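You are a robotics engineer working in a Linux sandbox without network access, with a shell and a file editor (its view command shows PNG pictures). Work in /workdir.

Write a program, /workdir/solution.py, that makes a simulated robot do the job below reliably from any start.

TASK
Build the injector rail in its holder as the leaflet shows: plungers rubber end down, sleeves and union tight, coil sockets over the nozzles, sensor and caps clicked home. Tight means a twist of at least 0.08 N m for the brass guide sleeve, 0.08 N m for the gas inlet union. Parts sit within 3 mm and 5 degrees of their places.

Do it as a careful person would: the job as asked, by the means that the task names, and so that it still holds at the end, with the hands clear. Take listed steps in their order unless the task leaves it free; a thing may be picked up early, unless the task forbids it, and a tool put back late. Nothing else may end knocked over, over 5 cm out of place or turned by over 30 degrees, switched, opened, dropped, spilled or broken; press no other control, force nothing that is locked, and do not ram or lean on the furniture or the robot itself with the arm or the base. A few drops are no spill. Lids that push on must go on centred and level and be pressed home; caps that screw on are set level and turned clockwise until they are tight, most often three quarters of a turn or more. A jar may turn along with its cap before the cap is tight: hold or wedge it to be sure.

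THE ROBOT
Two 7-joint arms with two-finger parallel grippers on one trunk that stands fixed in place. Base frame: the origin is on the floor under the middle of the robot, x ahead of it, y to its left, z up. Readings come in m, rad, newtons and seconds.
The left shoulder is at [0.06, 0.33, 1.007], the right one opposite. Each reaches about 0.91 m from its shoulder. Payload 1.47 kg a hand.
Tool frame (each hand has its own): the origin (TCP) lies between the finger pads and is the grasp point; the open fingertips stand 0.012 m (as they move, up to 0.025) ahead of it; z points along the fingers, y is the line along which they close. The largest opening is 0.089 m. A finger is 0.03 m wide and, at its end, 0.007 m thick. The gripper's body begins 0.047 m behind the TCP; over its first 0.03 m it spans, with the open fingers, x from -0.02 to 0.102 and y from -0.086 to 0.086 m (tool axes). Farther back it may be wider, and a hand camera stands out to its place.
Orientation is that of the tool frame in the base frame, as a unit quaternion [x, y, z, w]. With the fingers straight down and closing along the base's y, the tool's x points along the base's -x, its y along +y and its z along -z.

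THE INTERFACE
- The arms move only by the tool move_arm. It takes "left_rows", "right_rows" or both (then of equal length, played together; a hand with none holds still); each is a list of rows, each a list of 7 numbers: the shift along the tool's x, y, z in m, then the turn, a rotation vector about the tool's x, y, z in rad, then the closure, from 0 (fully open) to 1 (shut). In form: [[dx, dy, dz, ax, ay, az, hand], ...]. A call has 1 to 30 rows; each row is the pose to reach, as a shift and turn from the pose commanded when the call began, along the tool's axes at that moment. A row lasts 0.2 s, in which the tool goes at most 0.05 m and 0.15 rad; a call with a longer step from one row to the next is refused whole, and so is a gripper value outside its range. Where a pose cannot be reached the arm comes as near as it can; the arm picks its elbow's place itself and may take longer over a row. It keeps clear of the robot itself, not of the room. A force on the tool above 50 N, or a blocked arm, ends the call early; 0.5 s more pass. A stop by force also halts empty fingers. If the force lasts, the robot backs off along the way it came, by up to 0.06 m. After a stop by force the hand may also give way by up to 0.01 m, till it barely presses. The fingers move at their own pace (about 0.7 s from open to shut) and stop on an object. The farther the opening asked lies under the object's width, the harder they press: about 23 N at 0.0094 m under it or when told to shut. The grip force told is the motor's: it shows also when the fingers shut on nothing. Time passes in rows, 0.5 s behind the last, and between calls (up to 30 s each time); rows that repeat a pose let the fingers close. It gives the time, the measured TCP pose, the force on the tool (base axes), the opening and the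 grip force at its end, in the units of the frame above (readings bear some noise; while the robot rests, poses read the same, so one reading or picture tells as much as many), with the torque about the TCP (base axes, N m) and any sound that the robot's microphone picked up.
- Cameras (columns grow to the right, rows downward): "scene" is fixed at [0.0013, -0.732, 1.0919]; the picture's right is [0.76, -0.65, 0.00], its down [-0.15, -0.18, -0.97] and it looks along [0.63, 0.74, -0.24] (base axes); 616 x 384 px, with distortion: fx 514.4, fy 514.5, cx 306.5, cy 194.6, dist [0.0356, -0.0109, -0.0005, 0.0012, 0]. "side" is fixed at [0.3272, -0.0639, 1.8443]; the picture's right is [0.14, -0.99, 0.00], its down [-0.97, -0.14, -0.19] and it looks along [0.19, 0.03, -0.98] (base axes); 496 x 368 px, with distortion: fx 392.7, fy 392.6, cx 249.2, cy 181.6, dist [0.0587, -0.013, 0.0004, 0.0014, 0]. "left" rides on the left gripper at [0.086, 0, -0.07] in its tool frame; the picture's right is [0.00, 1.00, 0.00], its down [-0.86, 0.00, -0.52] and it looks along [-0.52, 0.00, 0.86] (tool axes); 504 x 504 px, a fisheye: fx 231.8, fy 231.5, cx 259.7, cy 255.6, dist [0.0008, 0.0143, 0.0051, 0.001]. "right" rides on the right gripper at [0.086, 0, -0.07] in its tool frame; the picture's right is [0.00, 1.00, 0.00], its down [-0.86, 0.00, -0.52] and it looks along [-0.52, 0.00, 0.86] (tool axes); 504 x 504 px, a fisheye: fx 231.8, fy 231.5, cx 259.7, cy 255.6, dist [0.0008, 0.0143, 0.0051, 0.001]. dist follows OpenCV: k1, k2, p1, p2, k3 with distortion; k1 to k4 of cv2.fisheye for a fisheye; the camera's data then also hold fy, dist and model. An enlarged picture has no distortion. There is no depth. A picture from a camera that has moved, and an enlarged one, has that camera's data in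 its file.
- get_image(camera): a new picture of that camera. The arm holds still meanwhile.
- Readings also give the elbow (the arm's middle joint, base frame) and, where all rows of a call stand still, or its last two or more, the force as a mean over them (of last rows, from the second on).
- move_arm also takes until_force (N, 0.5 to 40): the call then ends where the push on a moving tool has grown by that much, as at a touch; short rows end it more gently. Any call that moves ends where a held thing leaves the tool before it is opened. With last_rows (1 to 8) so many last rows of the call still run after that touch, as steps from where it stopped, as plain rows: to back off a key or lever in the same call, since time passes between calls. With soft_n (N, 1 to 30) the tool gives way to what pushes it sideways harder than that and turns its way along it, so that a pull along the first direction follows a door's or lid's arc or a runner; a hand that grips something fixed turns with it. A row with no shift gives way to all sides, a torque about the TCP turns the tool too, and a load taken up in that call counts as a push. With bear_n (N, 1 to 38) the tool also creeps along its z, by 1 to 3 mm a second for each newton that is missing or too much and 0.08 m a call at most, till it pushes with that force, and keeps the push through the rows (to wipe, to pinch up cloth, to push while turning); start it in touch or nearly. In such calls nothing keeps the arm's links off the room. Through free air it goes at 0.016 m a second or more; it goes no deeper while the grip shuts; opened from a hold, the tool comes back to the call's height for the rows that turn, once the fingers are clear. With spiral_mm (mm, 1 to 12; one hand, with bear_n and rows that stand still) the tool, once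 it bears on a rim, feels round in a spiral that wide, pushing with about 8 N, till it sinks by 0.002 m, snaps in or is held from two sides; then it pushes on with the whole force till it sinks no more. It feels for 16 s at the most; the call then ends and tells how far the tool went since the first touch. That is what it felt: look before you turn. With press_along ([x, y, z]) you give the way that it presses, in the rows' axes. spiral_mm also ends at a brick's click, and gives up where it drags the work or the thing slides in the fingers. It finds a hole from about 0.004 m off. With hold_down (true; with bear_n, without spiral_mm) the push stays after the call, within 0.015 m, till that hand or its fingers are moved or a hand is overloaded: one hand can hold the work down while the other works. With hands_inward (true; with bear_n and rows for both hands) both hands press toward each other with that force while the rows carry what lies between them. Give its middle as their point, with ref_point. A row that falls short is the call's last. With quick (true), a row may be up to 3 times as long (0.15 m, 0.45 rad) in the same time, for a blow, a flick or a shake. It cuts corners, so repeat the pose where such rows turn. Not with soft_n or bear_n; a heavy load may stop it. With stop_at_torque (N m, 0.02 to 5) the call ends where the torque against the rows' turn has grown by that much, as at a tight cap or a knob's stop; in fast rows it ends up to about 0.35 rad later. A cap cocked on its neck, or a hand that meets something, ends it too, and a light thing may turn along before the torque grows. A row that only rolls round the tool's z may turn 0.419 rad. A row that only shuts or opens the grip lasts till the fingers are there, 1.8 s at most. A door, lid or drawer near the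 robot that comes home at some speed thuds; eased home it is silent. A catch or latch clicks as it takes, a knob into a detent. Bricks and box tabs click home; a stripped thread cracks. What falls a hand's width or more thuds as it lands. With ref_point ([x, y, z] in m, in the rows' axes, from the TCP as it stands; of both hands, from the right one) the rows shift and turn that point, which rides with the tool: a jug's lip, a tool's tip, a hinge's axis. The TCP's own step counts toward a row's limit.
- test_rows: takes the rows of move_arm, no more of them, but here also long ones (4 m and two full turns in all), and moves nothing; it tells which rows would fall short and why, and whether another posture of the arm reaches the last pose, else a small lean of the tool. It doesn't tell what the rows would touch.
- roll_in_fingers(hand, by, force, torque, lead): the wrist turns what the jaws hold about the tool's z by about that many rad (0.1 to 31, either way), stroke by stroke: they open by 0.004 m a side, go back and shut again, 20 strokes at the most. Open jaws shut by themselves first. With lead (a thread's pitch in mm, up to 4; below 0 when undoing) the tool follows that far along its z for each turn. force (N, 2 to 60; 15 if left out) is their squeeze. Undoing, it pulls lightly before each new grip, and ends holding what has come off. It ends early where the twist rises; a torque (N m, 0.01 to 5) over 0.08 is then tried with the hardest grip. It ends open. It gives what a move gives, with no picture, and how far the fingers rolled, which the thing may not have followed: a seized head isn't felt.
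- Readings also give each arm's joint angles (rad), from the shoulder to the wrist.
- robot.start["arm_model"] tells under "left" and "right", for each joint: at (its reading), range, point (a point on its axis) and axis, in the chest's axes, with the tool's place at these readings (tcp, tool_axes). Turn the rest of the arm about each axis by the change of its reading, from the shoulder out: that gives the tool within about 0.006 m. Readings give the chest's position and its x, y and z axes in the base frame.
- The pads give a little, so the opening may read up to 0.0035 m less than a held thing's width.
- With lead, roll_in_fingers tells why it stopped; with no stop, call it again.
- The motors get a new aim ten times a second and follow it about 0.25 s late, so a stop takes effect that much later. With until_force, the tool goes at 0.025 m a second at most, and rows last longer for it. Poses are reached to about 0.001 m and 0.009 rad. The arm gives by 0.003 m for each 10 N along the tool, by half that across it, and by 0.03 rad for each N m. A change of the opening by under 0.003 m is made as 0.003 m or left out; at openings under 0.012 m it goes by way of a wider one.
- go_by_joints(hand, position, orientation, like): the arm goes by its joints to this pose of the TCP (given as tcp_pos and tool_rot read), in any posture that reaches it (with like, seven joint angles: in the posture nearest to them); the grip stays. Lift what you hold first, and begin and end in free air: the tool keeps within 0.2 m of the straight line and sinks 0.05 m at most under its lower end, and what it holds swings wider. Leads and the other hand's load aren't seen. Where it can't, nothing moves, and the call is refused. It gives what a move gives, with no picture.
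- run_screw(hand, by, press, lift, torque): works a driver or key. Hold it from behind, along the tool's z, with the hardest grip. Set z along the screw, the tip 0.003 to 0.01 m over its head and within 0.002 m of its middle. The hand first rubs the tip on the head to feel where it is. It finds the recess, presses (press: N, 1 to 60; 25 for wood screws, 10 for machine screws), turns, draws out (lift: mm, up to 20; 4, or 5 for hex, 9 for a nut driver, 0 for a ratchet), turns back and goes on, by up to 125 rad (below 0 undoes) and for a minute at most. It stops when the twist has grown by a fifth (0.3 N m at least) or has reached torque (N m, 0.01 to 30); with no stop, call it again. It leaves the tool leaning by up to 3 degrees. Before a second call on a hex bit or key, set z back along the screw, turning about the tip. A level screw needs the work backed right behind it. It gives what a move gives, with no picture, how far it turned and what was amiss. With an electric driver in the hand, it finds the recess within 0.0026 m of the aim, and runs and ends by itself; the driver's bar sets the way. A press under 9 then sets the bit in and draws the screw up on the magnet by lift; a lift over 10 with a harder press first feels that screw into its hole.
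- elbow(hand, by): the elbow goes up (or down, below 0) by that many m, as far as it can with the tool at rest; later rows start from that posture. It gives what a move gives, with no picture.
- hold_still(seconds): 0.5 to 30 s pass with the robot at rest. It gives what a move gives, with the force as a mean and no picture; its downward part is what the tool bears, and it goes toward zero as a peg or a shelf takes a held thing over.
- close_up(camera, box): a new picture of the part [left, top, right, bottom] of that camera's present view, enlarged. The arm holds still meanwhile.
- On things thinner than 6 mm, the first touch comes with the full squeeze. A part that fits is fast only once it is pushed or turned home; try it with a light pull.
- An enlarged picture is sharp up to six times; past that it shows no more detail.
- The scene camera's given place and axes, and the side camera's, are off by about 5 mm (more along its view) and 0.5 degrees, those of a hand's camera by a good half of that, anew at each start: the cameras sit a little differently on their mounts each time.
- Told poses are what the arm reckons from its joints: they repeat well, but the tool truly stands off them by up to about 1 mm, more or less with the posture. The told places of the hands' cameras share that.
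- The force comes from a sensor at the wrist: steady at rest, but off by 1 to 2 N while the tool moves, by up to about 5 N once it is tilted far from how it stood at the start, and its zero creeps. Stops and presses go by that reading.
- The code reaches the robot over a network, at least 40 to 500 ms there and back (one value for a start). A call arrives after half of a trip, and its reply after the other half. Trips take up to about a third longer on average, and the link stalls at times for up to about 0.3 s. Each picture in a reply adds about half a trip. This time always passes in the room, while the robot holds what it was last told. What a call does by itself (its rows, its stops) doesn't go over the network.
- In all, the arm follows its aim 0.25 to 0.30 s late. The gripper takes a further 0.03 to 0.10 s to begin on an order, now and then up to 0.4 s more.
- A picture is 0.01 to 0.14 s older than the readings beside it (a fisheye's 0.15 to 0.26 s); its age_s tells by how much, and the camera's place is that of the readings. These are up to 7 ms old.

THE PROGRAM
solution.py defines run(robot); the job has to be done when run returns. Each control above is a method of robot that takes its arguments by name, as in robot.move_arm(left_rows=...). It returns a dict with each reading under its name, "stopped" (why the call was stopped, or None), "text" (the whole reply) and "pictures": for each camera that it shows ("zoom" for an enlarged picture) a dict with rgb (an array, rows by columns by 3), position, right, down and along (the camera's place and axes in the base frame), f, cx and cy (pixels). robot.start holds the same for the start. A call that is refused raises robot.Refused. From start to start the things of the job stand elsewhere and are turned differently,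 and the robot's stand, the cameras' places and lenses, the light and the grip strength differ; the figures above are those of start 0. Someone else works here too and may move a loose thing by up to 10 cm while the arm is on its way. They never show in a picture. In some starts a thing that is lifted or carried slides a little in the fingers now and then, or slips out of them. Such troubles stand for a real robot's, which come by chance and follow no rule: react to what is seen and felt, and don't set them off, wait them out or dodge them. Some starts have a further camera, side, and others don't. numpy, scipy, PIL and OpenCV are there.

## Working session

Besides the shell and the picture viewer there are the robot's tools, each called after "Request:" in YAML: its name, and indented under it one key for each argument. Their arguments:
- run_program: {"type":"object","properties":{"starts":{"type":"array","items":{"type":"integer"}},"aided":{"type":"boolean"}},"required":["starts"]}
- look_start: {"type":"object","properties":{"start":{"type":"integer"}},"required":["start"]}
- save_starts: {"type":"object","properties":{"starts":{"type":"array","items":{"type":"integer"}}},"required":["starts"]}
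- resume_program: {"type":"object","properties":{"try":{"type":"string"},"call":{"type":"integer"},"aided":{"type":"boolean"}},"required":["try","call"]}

Start 0 reads:
time: 0.0
left_tcp_pos: [0.4262, 0.1798, 1.0603]
left_tool_rot: [0.0, 1.0, 0.0, -0.001]
left_wrist_force: [0.0, 0.0, 0.0]
left_wrist_torque: [0.0, 0.0, 0.0]
left_width: 0.0888
left_finger_force: 0.0
left_joint angles: [0.682, -0.293, -0.253, 2.063, -0.073, 1.363, -2.684]
left_elbow: [0.0401, 0.363, 1.3019]
right_tcp_pos: [0.3671, -0.136, 1.0829]
right_tool_rot: [0.001, 1.0, 0.0, 0.0]
right_wrist_force: [0.0, 0.0, 0.0]
right_wrist_torque: [0.0, 0.0, 0.0]
right_width: 0.0888
right_finger_force: 0.1
right_joint angles: [1.049, -0.424, -0.382, 2.087, -0.155, 1.452, -2.424]
right_elbow: [0.0391, -0.4059, 1.294]
chest position: [-0.0002, 0.0, 1.007]
chest axes: [[1.0, -0.0002, 0.0], [0.0002, 1.0, 0.0], [0.0, 0.0, 1.0]]
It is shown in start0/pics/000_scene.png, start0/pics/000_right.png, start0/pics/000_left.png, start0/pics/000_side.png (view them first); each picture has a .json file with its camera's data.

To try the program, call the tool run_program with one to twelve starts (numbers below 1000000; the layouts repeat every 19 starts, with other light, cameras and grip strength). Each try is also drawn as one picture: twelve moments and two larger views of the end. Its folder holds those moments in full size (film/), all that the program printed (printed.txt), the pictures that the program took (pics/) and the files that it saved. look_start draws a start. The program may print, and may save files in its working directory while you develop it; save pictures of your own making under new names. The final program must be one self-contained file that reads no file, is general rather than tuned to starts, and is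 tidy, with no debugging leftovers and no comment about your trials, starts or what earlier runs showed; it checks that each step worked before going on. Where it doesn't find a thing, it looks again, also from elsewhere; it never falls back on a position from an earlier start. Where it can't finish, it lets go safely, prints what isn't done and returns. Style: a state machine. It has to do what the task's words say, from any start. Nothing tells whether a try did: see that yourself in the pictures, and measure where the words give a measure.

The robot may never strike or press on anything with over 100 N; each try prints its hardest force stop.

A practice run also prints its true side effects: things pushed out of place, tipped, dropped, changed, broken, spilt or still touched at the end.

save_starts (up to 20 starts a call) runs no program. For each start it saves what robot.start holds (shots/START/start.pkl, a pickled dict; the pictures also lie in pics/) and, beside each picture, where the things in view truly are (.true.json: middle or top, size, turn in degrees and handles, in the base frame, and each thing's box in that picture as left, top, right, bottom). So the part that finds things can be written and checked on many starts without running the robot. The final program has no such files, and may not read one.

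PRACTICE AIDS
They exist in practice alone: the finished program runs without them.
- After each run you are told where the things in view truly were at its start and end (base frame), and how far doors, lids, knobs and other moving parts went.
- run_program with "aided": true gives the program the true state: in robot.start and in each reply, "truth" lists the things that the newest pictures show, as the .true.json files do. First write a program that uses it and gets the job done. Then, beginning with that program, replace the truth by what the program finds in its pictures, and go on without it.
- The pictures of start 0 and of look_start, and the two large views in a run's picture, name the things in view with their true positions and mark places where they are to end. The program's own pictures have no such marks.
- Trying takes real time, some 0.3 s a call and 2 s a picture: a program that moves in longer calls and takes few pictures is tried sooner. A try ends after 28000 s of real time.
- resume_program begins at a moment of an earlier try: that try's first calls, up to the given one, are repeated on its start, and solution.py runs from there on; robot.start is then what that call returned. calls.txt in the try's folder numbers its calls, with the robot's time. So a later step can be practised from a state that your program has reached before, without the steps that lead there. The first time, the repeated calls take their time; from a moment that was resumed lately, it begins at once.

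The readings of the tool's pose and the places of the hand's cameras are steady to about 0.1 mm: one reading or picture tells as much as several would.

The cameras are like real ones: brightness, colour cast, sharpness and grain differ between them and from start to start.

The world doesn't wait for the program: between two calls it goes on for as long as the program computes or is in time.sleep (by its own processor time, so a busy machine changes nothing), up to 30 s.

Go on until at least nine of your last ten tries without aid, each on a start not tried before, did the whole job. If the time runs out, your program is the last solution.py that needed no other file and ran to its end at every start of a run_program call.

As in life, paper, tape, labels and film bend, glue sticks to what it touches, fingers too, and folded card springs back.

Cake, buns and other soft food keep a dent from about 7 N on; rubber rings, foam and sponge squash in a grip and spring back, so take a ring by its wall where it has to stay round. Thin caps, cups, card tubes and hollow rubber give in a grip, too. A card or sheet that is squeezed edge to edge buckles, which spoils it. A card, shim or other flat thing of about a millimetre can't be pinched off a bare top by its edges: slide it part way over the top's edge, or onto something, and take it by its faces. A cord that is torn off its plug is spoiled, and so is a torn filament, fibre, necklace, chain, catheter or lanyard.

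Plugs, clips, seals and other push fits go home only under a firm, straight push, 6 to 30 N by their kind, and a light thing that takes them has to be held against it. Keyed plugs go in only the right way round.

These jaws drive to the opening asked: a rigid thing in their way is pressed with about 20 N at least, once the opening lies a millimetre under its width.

```bash
cd /workdir; ls -laR . | head -60; cat start0/pics/*.json; nproc; free -g; python3 -V; python3 -c "import cv2, scipy, numpy; print(cv2.__version__, scipy.__version__, numpy.__version__)"
```

```text
.:
total 16
drwxr-xr-x  4 agent agent 4096 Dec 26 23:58 .
drwxr-xr-x 22 root  root  4096 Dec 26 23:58 ..
drwxr-xr-x  2 agent agent 4096 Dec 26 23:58 pics
drwxr-xr-x  3 agent agent 4096 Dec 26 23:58 start0

./pics:
total 8
drwxr-xr-x 2 agent agent 4096 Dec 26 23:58 .
drwxr-xr-x 4 agent agent 4096 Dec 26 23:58 ..

./start0:
total 12
drwxr-xr-x 3 agent agent 4096 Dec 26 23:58 .
drwxr-xr-x 4 agent agent 4096 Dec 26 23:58 ..
drwxr-xr-x 2 agent agent 4096 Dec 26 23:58 pics

./start0/pics:
total 1308
drwxr-xr-x 2 agent agent   4096 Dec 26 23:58 .
drwxr-xr-x 3 agent agent   4096 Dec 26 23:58 ..
-rw-r--r-- 1 agent agent    271 Jan  1  1970 000_left.json
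-rw-r--r-- 1 agent agent 335143 Jan  1  1970 000_left.png
-rw-r--r-- 1 agent agent    269 Jan  1  1970 000_right.json
-rw-r--r-- 1 agent agent 314641 Jan  1  1970 000_right.png
-rw-r--r-- 1 agent agent    276 Jan  1  1970 000_scene.json
-rw-r--r-- 1 agent agent 390089 Jan  1  1970 000_scene.png
-rw-r--r-- 1 agent agent    273 Jan  1  1970 000_side.json
-rw-r--r-- 1 agent agent 267600 Jan  1  1970 000_side.png
{"position": [0.3397, 0.1793, 1.1305], "right": [-0.0017, 1.0, -0.0011], "down": [0.8568, 0.0021, 0.5156], "along": [0.5156, -0.0001, -0.8568], "f": 231.8, "cx": 259.7, "cy": 255.6, "fy": 231.5, "dist": [0.0008, 0.0143, 0.0051, 0.001], "model": "fisheye", "age_s": 0.178}{"position": [0.2811, -0.1364, 1.1526], "right": [0.0001, 1.0, -0.001], "down": [0.8563, 0.0005, 0.5165], "along": [0.5165, -0.001, -0.8563], "f": 231.8, "cx": 259.7, "cy": 255.6, "fy": 231.5, "dist": [0.0008, 0.0143, 0.0051, 0.001], "model": "fisheye", "age_s": 0.178}{"position": [0.0013, -0.732, 1.0919], "right": [0.758, -0.6523, 0.0], "down": [-0.1535, -0.1784, -0.9719], "along": [0.6339, 0.7367, -0.2354], "f": 514.4, "cx": 306.5, "cy": 194.6, "fy": 514.5, "dist": [0.0356, -0.0109, -0.0005, 0.0012, 0], "model": "radial", "age_s": 0.078}{"position": [0.3272, -0.0639, 1.8443], "right": [0.1408, -0.99, 0.0], "down": [-0.9717, -0.1382, -0.1915], "along": [0.1896, 0.027, -0.9815], "f": 392.7, "cx": 249.2, "cy": 181.6, "fy": 392.6, "dist": [0.0587, -0.013, 0.0004, 0.0014, 0], "model": "radial", "age_s": 0.039}2
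               total        used        free      shared  buff/cache   available
Mem:               3           0           3           0           0           3
Swap:              0           0           0
Python 3.13.15
4.12.0 1.16.1 2.3.5
```

View /workdir/start0/pics/000_scene.png

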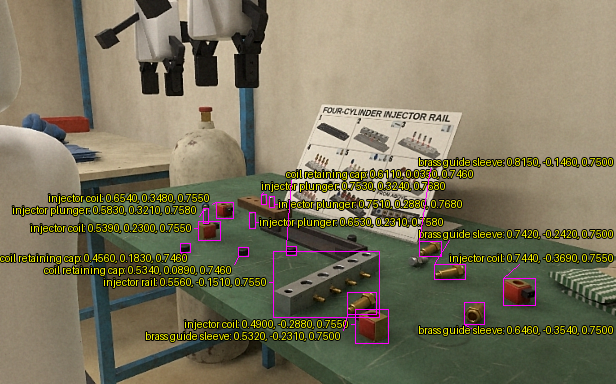

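View /workdir/start0/pics/000_side.png

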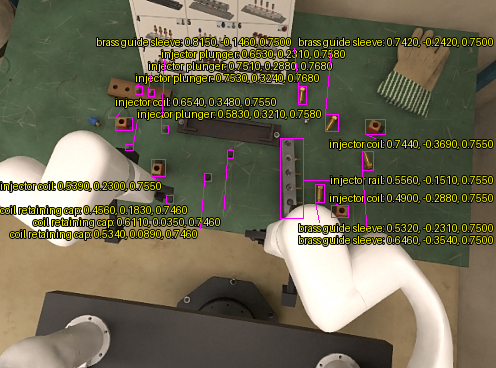

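View /workdir/start0/pics/000_left.png

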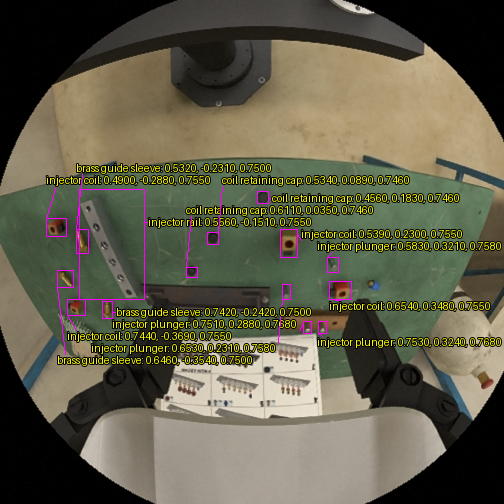

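View /workdir/start0/pics/000_right.png

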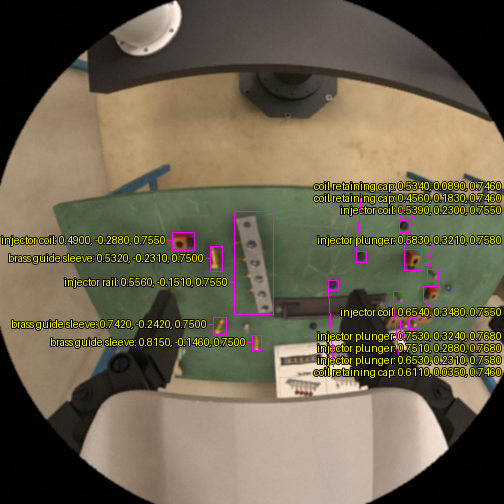

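Request:
save_starts:
  starts: [0,1,2,3,4,5,6,7,8,9,10,11,12,13,14,15,16,17,18]

```text
shots/0: start.pkl, pics/000_scene.true.json, pics/000_right.true.json, pics/000_left.true.json, pics/000_side.true.json
shots/1: start.pkl, pics/000_scene.true.json, pics/000_right.true.json, pics/000_left.true.json, pics/000_side.true.json
shots/2: start.pkl, pics/000_scene.true.json, pics/000_right.true.json, pics/000_left.true.json, pics/000_side.true.json
shots/3: start.pkl, pics/000_scene.true.json, pics/000_right.true.json, pics/000_left.true.json, pics/000_side.true.json
shots/4: start.pkl, pics/000_scene.true.json, pics/000_right.true.json, pics/000_left.true.json, pics/000_side.true.json
shots/5: start.pkl, pics/000_scene.true.json, pics/000_right.true.json, pics/000_left.true.json, pics/000_side.true.json
shots/6: start.pkl, pics/000_scene.true.json, pics/000_right.true.json, pics/000_left.true.json, pics/000_side.true.json
shots/7: start.pkl, pics/000_scene.true.json, pics/000_right.true.json, pics/000_left.true.json, pics/000_side.true.json
shots/8: start.pkl, pics/000_scene.true.json, pics/000_right.true.json, pics/000_left.true.json, pics/000_side.true.json
shots/9: start.pkl, pics/000_scene.true.json, pics/000_right.true.json, pics/000_left.true.json, pics/000_side.true.json
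shots/10: start.pkl, pics/000_scene.true.json, pics/000_right.true.json, pics/000_left.true.json, pics/000_side.true.json
shots/11: start.pkl, pics/000_scene.true.json, pics/000_right.true.json, pics/000_left.true.json, pics/000_side.true.json
shots/12: start.pkl, pics/000_scene.true.json, pics/000_right.true.json, pics/000_left.true.json, pics/000_side.true.json
shots/13: start.pkl, pics/000_scene.true.json, pics/000_right.true.json, pics/000_left.true.json, pics/000_side.true.json
shots/14: start.pkl, pics/000_scene.true.json, pics/000_right.true.json, pics/000_left.true.json, pics/000_side.true.json
shots/15: start.pkl, pics/000_scene.true.json, pics/000_right.true.json, pics/000_left.true.json, pics/000_side.true.json
shots/16: start.pkl, pics/000_scene.true.json, pics/000_right.true.json, pics/000_left.true.json, pics/000_side.true.json
shots/17: start.pkl, pics/000_scene.true.json, pics/000_right.true.json, pics/000_left.true.json, pics/000_side.true.json
shots/18: start.pkl, pics/000_scene.true.json, pics/000_right.true.json, pics/000_left.true.json, pics/000_side.true.json
```

```bash
cd /workdir; ls -R shots/0; cat shots/0/pics/000_side.true.json; echo; python3 -c "
import pickle
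s=pickle.load(open('shots/0/start.pkl','rb'))
for k,v in s.items():
    if k=='pictures':
        for c,p in v.items(): print(c,{a:(b if a!='rgb' else b.shape) for a,b in p.items()})
    else: print(k,v)
"
```

```text
shots/0:
pics
start.pkl

shots/0/pics:
000_left.json
000_left.png
000_left.true.json
000_right.json
000_right.png
000_right.true.json
000_scene.json
000_scene.png
000_scene.true.json
000_side.json
000_side.png
000_side.true.json
{"time_s": 0.0, "things": [{"name": "injector rail", "centre": [0.556, -0.151, 0.755], "size": [0.24, 0.053, 0.03], "yaw": 10.0, "tilt": 0, "foot_top_z": [0.74, 0.77], "box": [280, 138, 303, 218]}, {"name": "injector plunger", "centre": [0.583, 0.321, 0.758], "size": [0.012, 0.012, 0.036], "yaw": 164.0, "tilt": 0, "foot_top_z": [0.74, 0.776], "box": [125, 144, 133, 150]}, {"name": "injector coil", "centre": [0.654, 0.348, 0.755], "size": [0.028, 0.042, 0.031], "yaw": 4.0, "tilt": 0, "foot_top_z": [0.74, 0.77], "box": [115, 117, 132, 130]}, {"name": "injector plunger", "centre": [0.753, 0.324, 0.768], "size": [0.012, 0.012, 0.036], "yaw": -93.0, "tilt": 0, "foot_top_z": [0.75, 0.786], "box": [135, 86, 142, 94]}, {"name": "injector coil", "centre": [0.539, 0.23, 0.755], "size": [0.028, 0.042, 0.031], "yaw": 92.0, "tilt": 0, "foot_top_z": [0.74, 0.77], "box": [151, 159, 165, 176]}, {"name": "injector plunger", "centre": [0.751, 0.288, 0.768], "size": [0.012, 0.012, 0.036], "yaw": -93.0, "tilt": 0, "foot_top_z": [0.75, 0.786], "box": [148, 89, 154, 96]}, {"name": "injector coil", "centre": [0.744, -0.369, 0.755], "size": [0.028, 0.042, 0.031], "yaw": -18.0, "tilt": 0, "foot_top_z": [0.74, 0.77], "box": [365, 119, 385, 134]}, {"name": "injector plunger", "centre": [0.653, 0.231, 0.758], "size": [0.012, 0.012, 0.036], "yaw": 112.0, "tilt":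 0, "foot_top_z": [0.74, 0.776], "box": [161, 125, 168, 133]}, {"name": "injector coil", "centre": [0.49, -0.288, 0.755], "size": [0.028, 0.042, 0.031], "yaw": 179.0, "tilt": 0, "foot_top_z": [0.74, 0.77], "box": [331, 205, 348, 217]}, {"name": "brass guide sleeve", "centre": [0.742, -0.242, 0.75], "size": [0.022, 0.025, 0.052], "yaw": 157.0, "tilt": 96, "foot_top_z": [0.736, 0.763], "box": [325, 114, 338, 131]}, {"name": "coil retaining cap", "centre": [0.456, 0.183, 0.746], "size": [0.02, 0.02, 0.012], "yaw": -43.0, "tilt": 0, "foot_top_z": [0.74, 0.752], "box": [166, 195, 173, 203]}, {"name": "brass guide sleeve", "centre": [0.532, -0.231, 0.75], "size": [0.022, 0.025, 0.052], "yaw": -177.0, "tilt": 96, "foot_top_z": [0.736, 0.763], "box": [315, 184, 324, 202]}, {"name": "coil retaining cap", "centre": [0.611, 0.035, 0.746], "size": [0.02, 0.02, 0.012], "yaw": -103.0, "tilt": 0, "foot_top_z": [0.74, 0.752], "box": [227, 150, 233, 158]}, {"name": "brass guide sleeve", "centre": [0.646, -0.354, 0.75], "size": [0.022, 0.025, 0.052], "yaw": 20.0, "tilt": 96, "foot_top_z": [0.736, 0.763], "box": [362, 151, 373, 170]}, {"name": "coil retaining cap", "centre": [0.534, 0.089, 0.746], "size": [0.02, 0.02, 0.012], "yaw": 132.0, "tilt": 0, "foot_top_z": [0.74, 0.752], "box": [204, 173, 211, 181]}, {"name": "brass guide sleeve", "centre": [0.815, -0.146, 0.75], "size": [0.022, 0.025, 0.052], "yaw": 180.0, "tilt": 96, "foot_top_z": [0.736, 0.763], "box": [298, 86, 306, 104]}]}
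stopped None
text time: 0.0
left_tcp_pos: [0.4262, 0.1798, 1.0603]
left_tool_rot: [0.0, 1.0, 0.0, -0.001]
left_wrist_force: [0.0, 0.0, 0.0]
left_wrist_torque: [0.0, 0.0, 0.0]
left_width: 0.0888
left_finger_force: 0.0
left_joint angles: [0.682, -0.293, -0.253, 2.063, -0.073, 1.363, -2.684]
left_elbow: [0.0401, 0.363, 1.3019]
right_tcp_pos: [0.3671, -0.136, 1.0829]
right_tool_rot: [0.001, 1.0, 0.0, 0.0]
right_wrist_force: [0.0, 0.0, 0.0]
right_wrist_torque: [0.0, 0.0, 0.0]
right_width: 0.0888
right_finger_force: 0.1
right_joint angles: [1.049, -0.424, -0.382, 2.087, -0.155, 1.452, -2.424]
right_elbow: [0.0391, -0.4059, 1.294]
chest position: [-0.0002, 0.0, 1.007]
chest axes: [[1.0, -0.0002, 0.0], [0.0002, 1.0, 0.0], [0.0, 0.0, 1.0]]
time 0.0
left_tcp_pos [0.4262, 0.1798, 1.0603]
left_tool_rot [0.0, 1.0, 0.0, -0.001]
left_wrist_force [0.0, 0.0, 0.0]
left_wrist_torque [0.0, 0.0, 0.0]
left_width 0.0888
left_finger_force 0.0
left_joint angles [0.682, -0.293, -0.253, 2.063, -0.073, 1.363, -2.684]
left_elbow [0.0401, 0.363, 1.3019]
right_tcp_pos [0.3671, -0.136, 1.0829]
right_tool_rot [0.001, 1.0, 0.0, 0.0]
right_wrist_force [0.0, 0.0, 0.0]
right_wrist_torque [0.0, 0.0, 0.0]
right_width 0.0888
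right_finger_force 0.1
right_joint angles [1.049, -0.424, -0.382, 2.087, -0.155, 1.452, -2.424]
right_elbow [0.0391, -0.4059, 1.294]
chest position [-0.0002, 0.0, 1.007]
chest axes [[1.0, -0.0002, 0.0], [0.0002, 1.0, 0.0], [0.0, 0.0, 1.0]]
scene {'position': array([ 0.0013, -0.732 ,  1.0919]), 'right': array([ 0.758 , -0.6523,  0.    ]), 'down': array([-0.1535, -0.1784, -0.9719]), 'along': array([ 0.6339,  0.7367, -0.2354]), 'f': 514.4, 'cx': 306.5, 'cy': 194.6, 'fy': 514.5, 'dist': array([ 0.0356, -0.0109, -0.0005,  0.0012,  0.    ]), 'model': 'radial', 'age_s': 0.078, 'rgb': (384, 616, 3)}
right {'position': array([ 0.2811, -0.1364,  1.1526]), 'right': array([ 1.e-04,  1.e+00, -1.e-03]), 'down': array([8.563e-01, 5.000e-04, 5.165e-01]), 'along': array([ 0.5165, -0.001 , -0.8563]), 'f': 231.8, 'cx': 259.7, 'cy': 255.6, 'fy': 231.5, 'dist': array([0.0008, 0.0143, 0.0051, 0.001 ]), 'model': 'fisheye', 'age_s': 0.178, 'rgb': (504, 504, 3)}
left {'position': array([0.3397, 0.1793, 1.1305]), 'right': array([-0.0017,  1.    , -0.0011]), 'down': array([0.8568, 0.0021, 0.5156]), 'along': array([ 5.156e-01, -1.000e-04, -8.568e-01]), 'f': 231.8, 'cx': 259.7, 'cy': 255.6, 'fy': 231.5, 'dist': array([0.0008, 0.0143, 0.0051, 0.001 ]), 'model': 'fisheye', 'age_s': 0.178, 'rgb': (504, 504, 3)}
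side {'position': array([ 0.3272, -0.0639,  1.8443]), 'right': array([ 0.1408, -0.99  ,  0.    ]), 'down': array([-0.9717, -0.1382, -0.1915]), 'along': array([ 0.1896,  0.027 , -0.9815]), 'f': 392.7, 'cx': 249.2, 'cy': 181.6, 'fy': 392.6, 'dist': array([ 0.0587, -0.013 ,  0.0004,  0.0014,  0.    ]), 'model': 'radial', 'age_s': 0.039, 'rgb': (368, 496, 3)}
arm_model {'left': {'at': [0.68312, -0.29304, -0.25237, 2.06368, -0.07348, 1.36363, -2.68449], 'range': [[-3.05433, 3.05433], [-2.02458, 2.05949], [-3.05433, 3.05433], [-0.05236, 3.15905], [-3.05433, 3.05433], [-1.65806, 3.10669], [-3.05433, 3.05433]], 'point': [[0.06, 0.33, 0.0], [0.06, 0.33, 0.0], [-0.0056, 0.3834, 0.2805], [0.0404, 0.3629, 0.2952], [0.3581, 0.2133, 0.3], [0.3581, 0.2133, 0.3], [0.4262, 0.1799, 0.203]], 'axis': [[0.0, 0.0, -1.0], [0.6312, 0.7757, 0.0], [0.224, -0.1823, -0.9574], [0.4257, 0.902, -0.0721], [-0.8783, 0.4311, 0.2066], [0.4405, 0.8977, -0.0003], [0.0011, -0.0002, 1.0]], 'slides': [False, False, False, False, False, False, False], 'tcp': [0.426, 0.1799, 0.0532], 'tool_axes': [[-1.0, -0.0009, 0.0011], [-0.0009, 1.0, 0.0002], [-0.0011, 0.0002, -1.0]]}, 'right': {'at': [1.04842, -0.42481, -0.38153, 2.08794, -0.15516, 1.45246, -2.42444], 'range': [[-3.05433, 3.05433], [-2.02458, 2.05949], [-3.05433, 3.05433], [-0.05236, 3.15905], [-3.05433, 3.05433], [-1.65806, 3.10669], [-3.05433, 3.05433]], 'point': [[0.06, -0.33, 0.0], [0.06, -0.33, 0.0], [-0.0003, -0.4346, 0.267], [0.0388, -0.4059, 0.287], [0.31, -0.1857, 0.3227], [0.31, -0.1857, 0.3227], [0.3674, -0.1358, 0.2257]], 'axis': [[0.0, 0.0, 1.0], [-0.8666, 0.499, 0.0], [-0.2056, -0.3572, 0.9111], [-0.635, 0.7571, 0.1535], [0.7489, 0.6521, -0.118], [-0.6566, 0.7542, 0.0], [0.0, 0.0001, -1.0]], 'slides': [False, False, False, False, False, False,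 False], 'tcp': [0.3674, -0.1358, 0.0759], 'tool_axes': [[-1.0, 0.0008, 0.0], [0.0008, 1.0, 0.0001], [0.0, 0.0001, -1.0]]}}
```

```bash
cd /workdir; python3 -c "
import pickle,json,glob
for i in range(19):
    s=pickle.load(open(f'shots/{i}/start.pkl','rb'))
    print(i,list(s['pictures'].keys()) if 'pictures' in s else [k for k in s], s['left_tcp_pos'],s['right_tcp_pos'],s['chest position'])
    th={}
    for f in glob.glob(f'shots/{i}/pics/*.true.json'):
        for t in json.load(open(f))['things']:
            th[(t['name'],tuple(t['centre']))]=t
    if i<4:
      for k in sorted(th): 
        t=th[k]; print('   ',t['name'],t['centre'],t['size'],t['yaw'],t['tilt'],t['foot_top_z'],{a:b for a,b in t.items() if a not in ('name','centre','size','yaw','tilt','foot_top_z','box')})
"
cat > solution.py <<'E'
from PIL import Image
def run(robot):
    for name,cam,box in [('a','scene',[290,90,470,250]),('b','scene',[170,170,380,320]),('c','scene',[340,220,560,350]),('d','side',[100,60,250,210]),('e','side',[240,60,400,230]),('f','left',[160,320,340,430])]:
        r=robot.close_up(camera=cam,box=box)
        p=r['pictures']['zoom']
        print(r['text'],{a:(b if a!='rgb' else b.shape) for a,b in p.items()})
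E
```

```text
0 ['scene', 'right', 'left', 'side'] [0.4262, 0.1798, 1.0603] [0.3671, -0.136, 1.0829] [-0.0002, 0.0, 1.007]
    brass guide sleeve [0.532, -0.231, 0.75] [0.022, 0.025, 0.052] -177.0 96 [0.736, 0.763] {}
    brass guide sleeve [0.646, -0.354, 0.75] [0.022, 0.025, 0.052] 20.0 96 [0.736, 0.763] {}
    brass guide sleeve [0.742, -0.242, 0.75] [0.022, 0.025, 0.052] 157.0 96 [0.736, 0.763] {}
    brass guide sleeve [0.815, -0.146, 0.75] [0.022, 0.025, 0.052] 180.0 96 [0.736, 0.763] {}
    coil retaining cap [0.456, 0.183, 0.746] [0.02, 0.02, 0.012] -43.0 0 [0.74, 0.752] {}
    coil retaining cap [0.534, 0.089, 0.746] [0.02, 0.02, 0.012] 132.0 0 [0.74, 0.752] {}
    coil retaining cap [0.611, 0.035, 0.746] [0.02, 0.02, 0.012] -103.0 0 [0.74, 0.752] {}
    injector coil [0.49, -0.288, 0.755] [0.028, 0.042, 0.031] 179.0 0 [0.74, 0.77] {}
    injector coil [0.539, 0.23, 0.755] [0.028, 0.042, 0.031] 92.0 0 [0.74, 0.77] {}
    injector coil [0.654, 0.348, 0.755] [0.028, 0.042, 0.031] 4.0 0 [0.74, 0.77] {}
    injector coil [0.744, -0.369, 0.755] [0.028, 0.042, 0.031] -18.0 0 [0.74, 0.77] {}
    injector plunger [0.583, 0.321, 0.758] [0.012, 0.012, 0.036] 164.0 0 [0.74, 0.776] {}
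    injector plunger [0.653, 0.231, 0.758] [0.012, 0.012, 0.036] 112.0 0 [0.74, 0.776] {}
    injector plunger [0.751, 0.288, 0.768] [0.012, 0.012, 0.036] -93.0 0 [0.75, 0.786] {}
    injector plunger [0.753, 0.324, 0.768] [0.012, 0.012, 0.036] -93.0 0 [0.75, 0.786] {}
    injector rail [0.556, -0.151, 0.755] [0.24, 0.053, 0.03] 10.0 0 [0.74, 0.77] {}
1 ['scene', 'right', 'left', 'side'] [0.5003, 0.0962, 1.0239] [0.433, -0.2686, 1.081] [0.0, -0.0001, 1.0068]
    brass guide sleeve [0.655, -0.46, 0.75] [0.022, 0.025, 0.052] 140.0 96 [0.736, 0.763] {}
    brass guide sleeve [0.672, -0.338, 0.75] [0.022, 0.025, 0.052] 4.0 96 [0.736, 0.763] {}
    brass guide sleeve [0.69, -0.196, 0.75] [0.022, 0.025, 0.052] -50.0 96 [0.736, 0.763] {}
    brass guide sleeve [0.723, -0.071, 0.75] [0.022, 0.025, 0.052] -28.0 96 [0.736, 0.763] {}
    coil retaining cap [0.524, -0.087, 0.746] [0.02, 0.02, 0.012] 85.0 0 [0.74, 0.752] {}
    coil retaining cap [0.764, 0.219, 0.746] [0.02, 0.02, 0.012] -11.0 0 [0.74, 0.752] {}
    coil retaining cap [0.869, -0.32, 0.746] [0.02, 0.02, 0.012] -122.0 0 [0.74, 0.752] {}
    injector coil [0.425, -0.17, 0.755] [0.028, 0.042, 0.031] -55.0 0 [0.74, 0.77] {}
    injector coil [0.476, -0.284, 0.755] [0.028, 0.042, 0.031] 75.0 0 [0.74, 0.77] {}
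    injector coil [0.73, 0.082, 0.755] [0.028, 0.042, 0.031] 126.0 0 [0.74, 0.77] {}
    injector coil [0.79, 0.309, 0.755] [0.028, 0.042, 0.031] -52.0 0 [0.74, 0.77] {}
    injector plunger [0.62, 0.141, 0.758] [0.012, 0.012, 0.036] 66.0 0 [0.74, 0.776] {}
    injector plunger [0.676, 0.228, 0.768] [0.012, 0.012, 0.036] -93.0 0 [0.75, 0.786] {}
    injector plunger [0.678, 0.264, 0.768] [0.012, 0.012, 0.036] -93.0 0 [0.75, 0.786] {}
    injector plunger [0.679, 0.3, 0.768] [0.012, 0.012, 0.036] -93.0 0 [0.75, 0.786] {}
    injector rail [0.483, 0.054, 0.755] [0.24, 0.053, 0.03] -136.0 0 [0.74, 0.77] {}
2 ['scene', 'right', 'left', 'side'] [0.4436, 0.2628, 1.0122] [0.4479, -0.1167, 1.0075] [-0.0001, 0.0001, 1.0068]
    brass guide sleeve [0.405, -0.185, 0.75] [0.022, 0.025, 0.052] 46.0 96 [0.736, 0.763] {}
    brass guide sleeve [0.476, -0.095, 0.75] [0.022, 0.025, 0.052] 5.0 96 [0.736, 0.763] {}
    brass guide sleeve [0.601, -0.27, 0.75] [0.022, 0.025, 0.052] 21.0 96 [0.736, 0.763] {}
    brass guide sleeve [0.764, -0.169, 0.75] [0.022, 0.025, 0.052] 101.0 96 [0.736, 0.763] {}
    coil retaining cap [0.333, 0.138, 0.746] [0.02, 0.02, 0.012] 87.0 0 [0.74, 0.752] {}
    coil retaining cap [0.419, 0.4, 0.746] [0.02, 0.02, 0.012] 67.0 0 [0.74, 0.752] {}
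    coil retaining cap [0.62, -0.335, 0.746] [0.02, 0.02, 0.012] -132.0 0 [0.74, 0.752] {}
    injector coil [0.367, 0.192, 0.755] [0.028, 0.042, 0.031] -171.0 0 [0.74, 0.77] {}
    injector coil [0.649, 0.047, 0.755] [0.028, 0.042, 0.031] -95.0 0 [0.74, 0.77] {}
    injector coil [0.705, 0.137, 0.755] [0.028, 0.042, 0.031] -170.0 0 [0.74, 0.77] {}
    injector coil [0.779, 0.438, 0.755] [0.028, 0.042, 0.031] -149.0 0 [0.74, 0.77] {}
    injector plunger [0.576, 0.358, 0.768] [0.012, 0.012, 0.036] -89.0 0 [0.75, 0.786] {}
    injector plunger [0.576, 0.394, 0.768] [0.012, 0.012, 0.036] -89.0 0 [0.75, 0.786] {}
    injector plunger [0.577, 0.322, 0.768] [0.012, 0.012, 0.036] -89.0 0 [0.75, 0.786] {}
    injector plunger [0.69, 0.292, 0.758] [0.012, 0.012, 0.036] 19.0 0 [0.74, 0.776] {}
    injector rail [0.479, 0.059, 0.755] [0.24, 0.053, 0.03] -87.0 0 [0.74, 0.77] {}
3 ['scene', 'right', 'left', 'side'] [0.364, 0.142, 1.0891] [0.4088, -0.2174, 1.0759] [-0.0, 0.0, 1.007]
    brass guide sleeve [0.499, -0.115, 0.75] [0.022, 0.025, 0.052] 168.0 96 [0.736, 0.763] {}
    brass guide sleeve [0.77, -0.024, 0.75] [0.022, 0.025, 0.052] 56.0 96 [0.736, 0.763] {}
    brass guide sleeve [0.792, -0.18, 0.75] [0.022, 0.025, 0.052] -68.0 96 [0.736, 0.763] {}
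    brass guide sleeve [0.843, -0.271, 0.75] [0.022, 0.025, 0.052] 83.0 96 [0.736, 0.763] {}
    coil retaining cap [0.491, 0.249, 0.746] [0.02, 0.02, 0.012] 76.0 0 [0.74, 0.752] {}
    coil retaining cap [0.615, 0.096, 0.746] [0.02, 0.02, 0.012] 161.0 0 [0.74, 0.752] {}
    coil retaining cap [0.731, -0.379, 0.746] [0.02, 0.02, 0.012] -60.0 0 [0.74, 0.752] {}
    injector coil [0.488, -0.26, 0.755] [0.028, 0.042, 0.031] 90.0 0 [0.74, 0.77] {}
    injector coil [0.591, 0.401, 0.755] [0.028, 0.042, 0.031] 94.0 0 [0.74, 0.77] {}
    injector coil [0.633, 0.265, 0.755] [0.028, 0.042, 0.031] -46.0 0 [0.74, 0.77] {}
    injector coil [0.882, -0.166, 0.755] [0.028, 0.042, 0.031] 115.0 0 [0.74, 0.77] {}
    injector plunger [0.581, 0.321, 0.758] [0.012, 0.012, 0.036] -168.0 0 [0.74, 0.776] {}
    injector plunger [0.686, 0.381, 0.758] [0.012, 0.012, 0.036] -136.0 0 [0.74, 0.776] {}
    injector plunger [0.774, 0.269, 0.768] [0.012, 0.012, 0.036] -85.0 0 [0.75, 0.786] {}
    injector plunger [0.78, 0.197, 0.768] [0.012, 0.012, 0.036] -85.0 0 [0.75, 0.786] {}
    injector rail [0.531, -0.019, 0.755] [0.24, 0.053, 0.03] -6.0 0 [0.74, 0.77] {}
4 ['scene', 'right', 'left', 'side'] [0.3599, 0.1554, 1.0851] [0.3997, -0.2337, 1.0401] [0.0001, 0.0001, 1.007]
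5 ['scene', 'right', 'left', 'side'] [0.3698, 0.1284, 1.0897] [0.4108, -0.2129, 1.0505] [0.0, -0.0001, 1.007]
6 ['scene', 'right', 'left', 'side'] [0.3996, 0.2333, 1.0891] [0.4305, -0.1701, 1.0377] [-0.0001, -0.0001, 1.007]
7 ['scene', 'right', 'left', 'side'] [0.4209, 0.1919, 1.0841] [0.5653, -0.2579, 0.993] [-0.0001, 0.0001, 1.0069]
8 ['scene', 'right', 'left', 'side'] [0.4312, 0.1671, 1.0481] [0.412, -0.2887, 1.0915] [0.0, -0.0, 1.0069]
9 ['scene', 'right', 'left', 'side'] [0.4799, 0.2349, 0.9916] [0.3706, -0.127, 1.09] [0.0001, -0.0001, 1.007]
10 ['scene', 'right', 'left', 'side'] [0.3786, 0.5728, 1.0761] [0.4942, -0.2296, 0.9968] [-0.0002, -0.0, 1.0069]
11 ['scene', 'right', 'left', 'side'] [0.4737, 0.2464, 0.9984] [0.4201, -0.1933, 1.0823] [0.0002, -0.0, 1.0071]
12 ['scene', 'right', 'left', 'side'] [0.4195, 0.1955, 1.0703] [0.4117, -0.21, 1.0899] [0.0, -0.0001, 1.0069]
13 ['scene', 'right', 'left', 'side'] [0.4418, 0.1381, 1.045] [0.4401, -0.1428, 1.0622] [0.0001, -0.0001, 1.0069]
14 ['scene', 'right', 'left', 'side'] [0.4617, 0.2691, 1.007] [0.4326, -0.1654, 1.0501] [-0.0001, 0.0, 1.007]
15 ['scene', 'right', 'left', 'side'] [0.4101, 0.215, 1.0742] [0.4343, -0.1605, 1.0316] [-0.0, 0.0, 1.007]
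16 ['scene', 'right', 'left', 'side'] [0.4366, 0.1536, 1.0716] [0.4663, -0.2795, 1.0259] [0.0002, 0.0001, 1.0071]
17 ['scene', 'right', 'left', 'side'] [0.4076, 0.2187, 1.0912] [0.4408, -0.1409, 0.9924] [0.0002, -0.0001, 1.0072]
18 ['scene', 'right', 'left', 'side'] [0.4391, 0.1458, 1.0543] [0.4401, -0.1411, 1.0652] [0.0, 0.0001, 1.0072]
```

Request:
run_program:
  starts: [0]

```text
start 0: the program ran to its end; ended at 3 s after 6 calls; force stops 0; side effects: none; picture: runs/002_start0/film.png
truly, at the start (base frame, m): injector rail middle [0.556, -0.151, 0.755], turned 10.0 degrees; injector plunger middle [0.583, 0.321, 0.758], turned 164.0 degrees; injector coil middle [0.654, 0.348, 0.755], turned 4.0 degrees; injector plunger middle [0.753, 0.324, 0.768], turned -93.0 degrees; injector coil middle [0.539, 0.23, 0.755], turned 92.0 degrees; injector plunger middle [0.751, 0.288, 0.768], turned -93.0 degrees; injector coil middle [0.744, -0.369, 0.755], turned -18.0 degrees; injector plunger middle [0.653, 0.231, 0.758], turned 112.0 degrees; injector coil middle [0.49, -0.288, 0.755], turned 179.0 degrees; brass guide sleeve middle [0.742, -0.242, 0.75], turned 157.0 degrees; coil retaining cap middle [0.456, 0.183, 0.746], turned -43.0 degrees; brass guide sleeve middle [0.532, -0.231, 0.75], turned -177.0 degrees; coil retaining cap middle [0.611, 0.035, 0.746], turned -103.0 degrees; brass guide sleeve middle [0.646, -0.354, 0.75], turned 20.0 degrees; coil retaining cap middle [0.534, 0.089, 0.746], turned 132.0 degrees; brass guide sleeve middle [0.815, -0.146, 0.75], turned 180.0 degrees
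truly, at the end (base frame, m): injector rail middle [0.556, -0.151, 0.755], turned 10.0 degrees; injector plunger middle [0.583, 0.321, 0.758], turned 164.0 degrees; injector coil middle [0.654, 0.348, 0.755], turned 4.0 degrees; injector plunger middle [0.753, 0.324, 0.768], turned -93.0 degrees; injector coil middle [0.539, 0.23, 0.755], turned 92.0 degrees; injector plunger middle [0.751, 0.288, 0.768], turned -93.0 degrees; injector coil middle [0.744, -0.369, 0.755], turned -18.0 degrees; injector plunger middle [0.653, 0.231, 0.758], turned 112.0 degrees; injector coil middle [0.49, -0.288, 0.755], turned 179.0 degrees; brass guide sleeve middle [0.742, -0.242, 0.75], turned 157.0 degrees; coil retaining cap middle [0.456, 0.183, 0.746], turned -43.0 degrees; brass guide sleeve middle [0.532, -0.231, 0.75], turned -177.0 degrees; coil retaining cap middle [0.611, 0.035, 0.746], turned -103.0 degrees; brass guide sleeve middle [0.646, -0.354, 0.75], turned 20.0 degrees; coil retaining cap middle [0.534, 0.089, 0.746], turned 132.0 degrees; brass guide sleeve middle [0.815, -0.146, 0.75], turned 180.0 degrees
2.41 times; it has an f, cx and cy of its own {'position': array([ 0.0013, -0.732 ,  1.0919]), 'right': array([ 0.758 , -0.6523,  0.    ]), 'down': array([-0.1535, -0.1784, -0.9719]), 'along': array([ 0.6339,  0.7367, -0.2354]), 'f': 1239.1, 'cx': 131.7, 'cy': 251.4, 'age_s': 0.078, 'rgb': (385, 616, 3)}
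2.57 times; it has an f, cx and cy of its own {'position': array([ 0.0013, -0.732 ,  1.0919]), 'right': array([ 0.758 , -0.6523,  0.    ]), 'down': array([-0.1535, -0.1784, -0.9719]), 'along': array([ 0.6339,  0.7367, -0.2354]), 'f': 1322.3, 'cx': 388.8, 'cy': 63.1, 'age_s': 0.035, 'rgb': (385, 616, 3)}
2.83 times; it has an f, cx and cy of its own {'position': array([ 0.0013, -0.732 ,  1.0919]), 'right': array([ 0.758 , -0.6523,  0.    ]), 'down': array([-0.1535, -0.1784, -0.9719]), 'along': array([ 0.6339,  0.7367, -0.2354]), 'f': 1455.1, 'cx': -94.4, 'cy': -62.3, 'age_s': 0.096, 'rgb': (385, 616, 3)}
2.47 times; it has an f, cx and cy of its own {'position': array([ 0.3272, -0.0639,  1.8443]), 'right': array([ 0.1408, -0.99  ,  0.    ]), 'down': array([-0.9717, -0.1382, -0.1915]), 'along': array([ 0.1896,  0.027 , -0.9815]), 'f': 969.3, 'cx': 429.8, 'cy': 298.5, 'age_s': 0.041, 'rgb': (369, 496, 3)}
2.18 times; it has an f, cx and cy of its own {'position': array([ 0.3272, -0.0639,  1.8443]), 'right': array([ 0.1408, -0.99  ,  0.    ]), 'down': array([-0.9717, -0.1382, -0.1915]), 'along': array([ 0.1896,  0.027 , -0.9815]), 'f': 855.0, 'cx': 95.4, 'cy': 263.3, 'age_s': 0.095, 'rgb': (369, 496, 3)}
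2.12 times; it has an f, cx and cy of its own {'position': array([0.3396, 0.1794, 1.1305]), 'right': array([-0.0019,  1.    , -0.0012]), 'down': array([0.8568, 0.0023, 0.5156]), 'along': array([ 0.5156, -0.    , -0.8568]), 'f': 492.4, 'cx': 282.4, 'cy': -66.1, 'age_s': 0.172, 'rgb': (504, 504, 3)}
```

```bash
cd /workdir; ls -R runs/002_start0; cat runs/002_start0/calls.txt
```

```text
runs/002_start0:
calls.txt
film
film.png
pics
printed.txt
solution.py

runs/002_start0/film:
00_0s.png
01_0s.png
02_0s.png
03_0s.png
04_0s.png
05_0s.png
06_3s.png
07_3s.png
08_3s.png
09_3s.png
10_3s.png
11_3s.png

runs/002_start0/pics:
000_left.json
000_left.png
000_right.json
000_right.png
000_scene.json
000_scene.png
000_side.json
000_side.png
001_zoom.json
001_zoom.png
002_zoom.json
002_zoom.png
003_zoom.json
003_zoom.png
004_zoom.json
004_zoom.png
005_zoom.json
005_zoom.png
006_zoom.json
006_zoom.png
1 0.2 s close_up
2 0.7 s close_up
3 1.1 s close_up
4 1.6 s close_up
5 2.1 s close_up
6 2.6 s close_up
```

View /workdir/runs/002_start0/film.png

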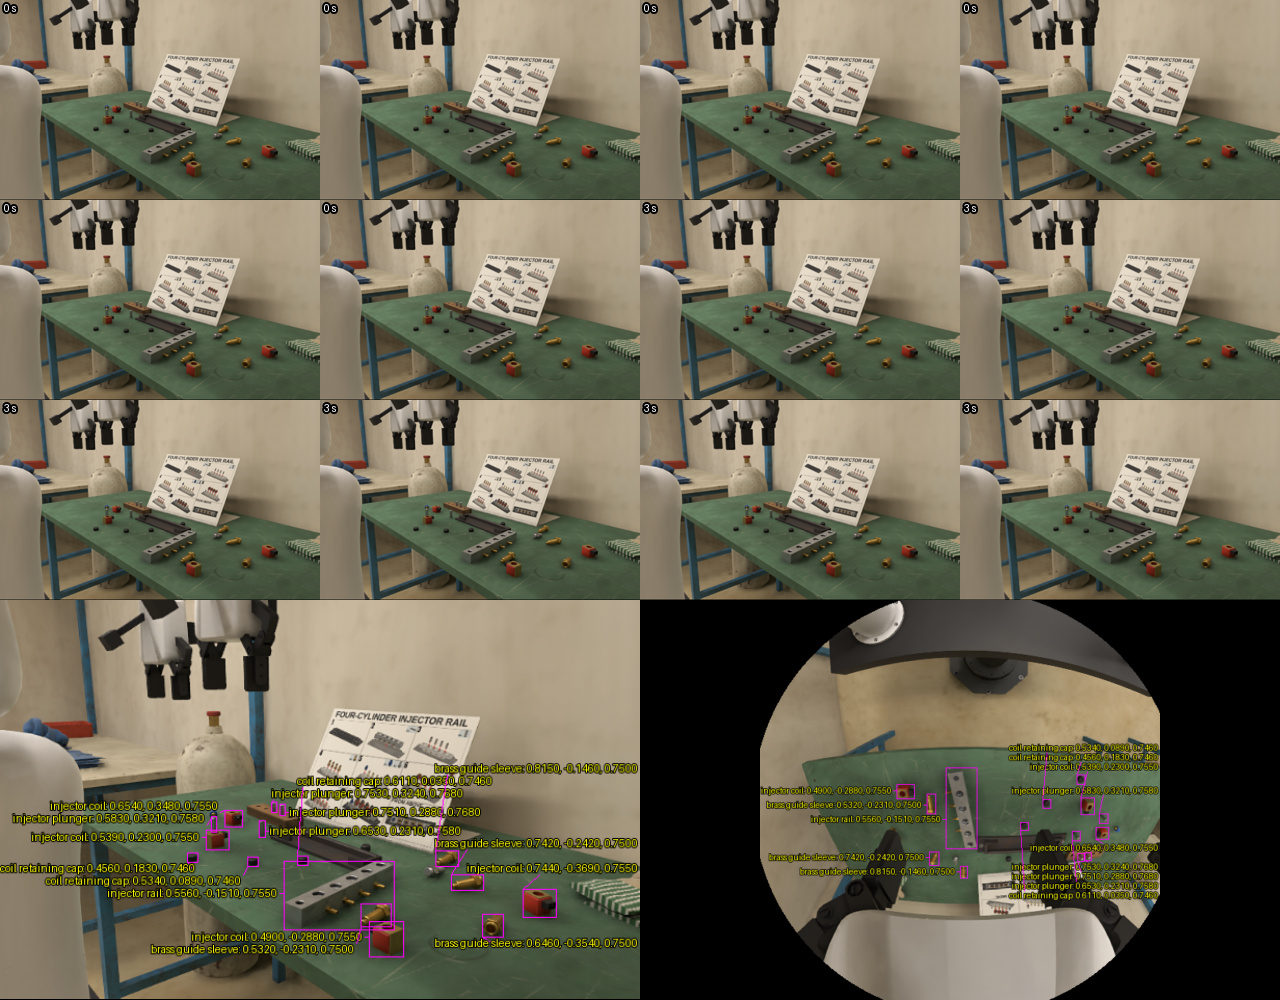

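View /workdir/runs/002_start0/pics/001_zoom.png

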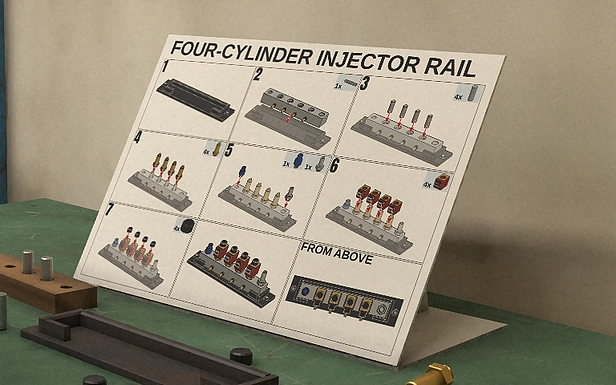

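View /workdir/runs/002_start0/pics/002_zoom.png

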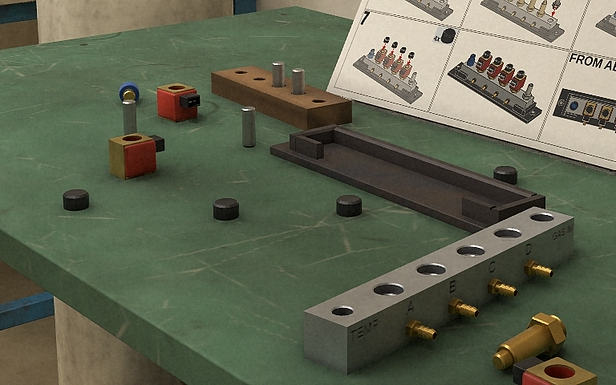

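View /workdir/runs/002_start0/pics/003_zoom.png

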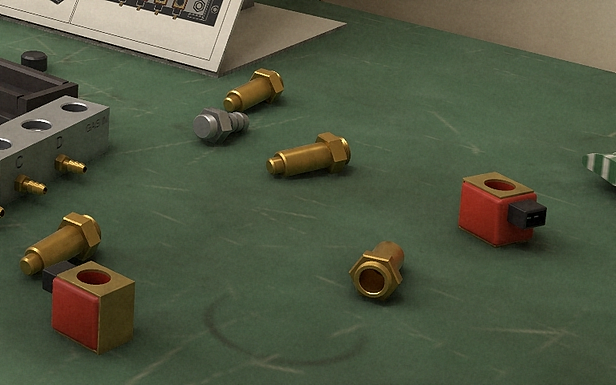

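```bash
cd /workdir; mkdir -p dev; cat > solution.py <<'E'
import numpy as np, cv2
from PIL import Image
def run(robot):
    ims=[]
    for box in [[305,100,405,164],[365,105,465,169],[295,135,395,199],[355,145,455,209],[285,170,385,234],[340,180,440,244],[190,195,250,235],[400,235,480,290],[260,205,380,280]]:
        r=robot.close_up(camera='scene',box=box)
        ims.append(r['pictures']['zoom']['rgb'])
    Image.fromarray(np.vstack([np.hstack(ims[i:i+2]) for i in (0,2,4)])).save('leaf.png')
    Image.fromarray(np.vstack(ims[6:])).save('misc.png')
E
```

```text
(no output)
```

Request:
run_program:
  starts: [0]

```text
start 0: the program ran to its end; ended at 4 s after 9 calls; force stops 0; side effects: none; picture: runs/003_start0/film.png
truly, at the start (base frame, m): injector rail middle [0.556, -0.151, 0.755], turned 10.0 degrees; injector plunger middle [0.583, 0.321, 0.758], turned 164.0 degrees; injector coil middle [0.654, 0.348, 0.755], turned 4.0 degrees; injector plunger middle [0.753, 0.324, 0.768], turned -93.0 degrees; injector coil middle [0.539, 0.23, 0.755], turned 92.0 degrees; injector plunger middle [0.751, 0.288, 0.768], turned -93.0 degrees; injector coil middle [0.744, -0.369, 0.755], turned -18.0 degrees; injector plunger middle [0.653, 0.231, 0.758], turned 112.0 degrees; injector coil middle [0.49, -0.288, 0.755], turned 179.0 degrees; brass guide sleeve middle [0.742, -0.242, 0.75], turned 157.0 degrees; coil retaining cap middle [0.456, 0.183, 0.746], turned -43.0 degrees; brass guide sleeve middle [0.532, -0.231, 0.75], turned -177.0 degrees; coil retaining cap middle [0.611, 0.035, 0.746], turned -103.0 degrees; brass guide sleeve middle [0.646, -0.354, 0.75], turned 20.0 degrees; coil retaining cap middle [0.534, 0.089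, 0.746], turned 132.0 degrees; brass guide sleeve middle [0.815, -0.146, 0.75], turned 180.0 degrees
truly, at the end (base frame, m): injector rail middle [0.556, -0.151, 0.755], turned 10.0 degrees; injector plunger middle [0.583, 0.321, 0.758], turned 164.0 degrees; injector coil middle [0.654, 0.348, 0.755], turned 4.0 degrees; injector plunger middle [0.753, 0.324, 0.768], turned -93.0 degrees; injector coil middle [0.539, 0.23, 0.755], turned 92.0 degrees; injector plunger middle [0.751, 0.288, 0.768], turned -93.0 degrees; injector coil middle [0.744, -0.369, 0.755], turned -18.0 degrees; injector plunger middle [0.653, 0.231, 0.758], turned 112.0 degrees; injector coil middle [0.49, -0.288, 0.755], turned 179.0 degrees; brass guide sleeve middle [0.742, -0.242, 0.75], turned 157.0 degrees; coil retaining cap middle [0.456, 0.183, 0.746], turned -43.0 degrees; brass guide sleeve middle [0.532, -0.231, 0.75], turned -177.0 degrees; coil retaining cap middle [0.611, 0.035, 0.746], turned -103.0 degrees; brass guide sleeve middle [0.646, -0.354, 0.75], turned 20.0 degrees; coil retaining cap middle [0.534, 0.089, 0.746], turned 132.0 degrees; brass guide sleeve middle [0.815, -0.146, 0.75], turned 180.0 degrees
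```

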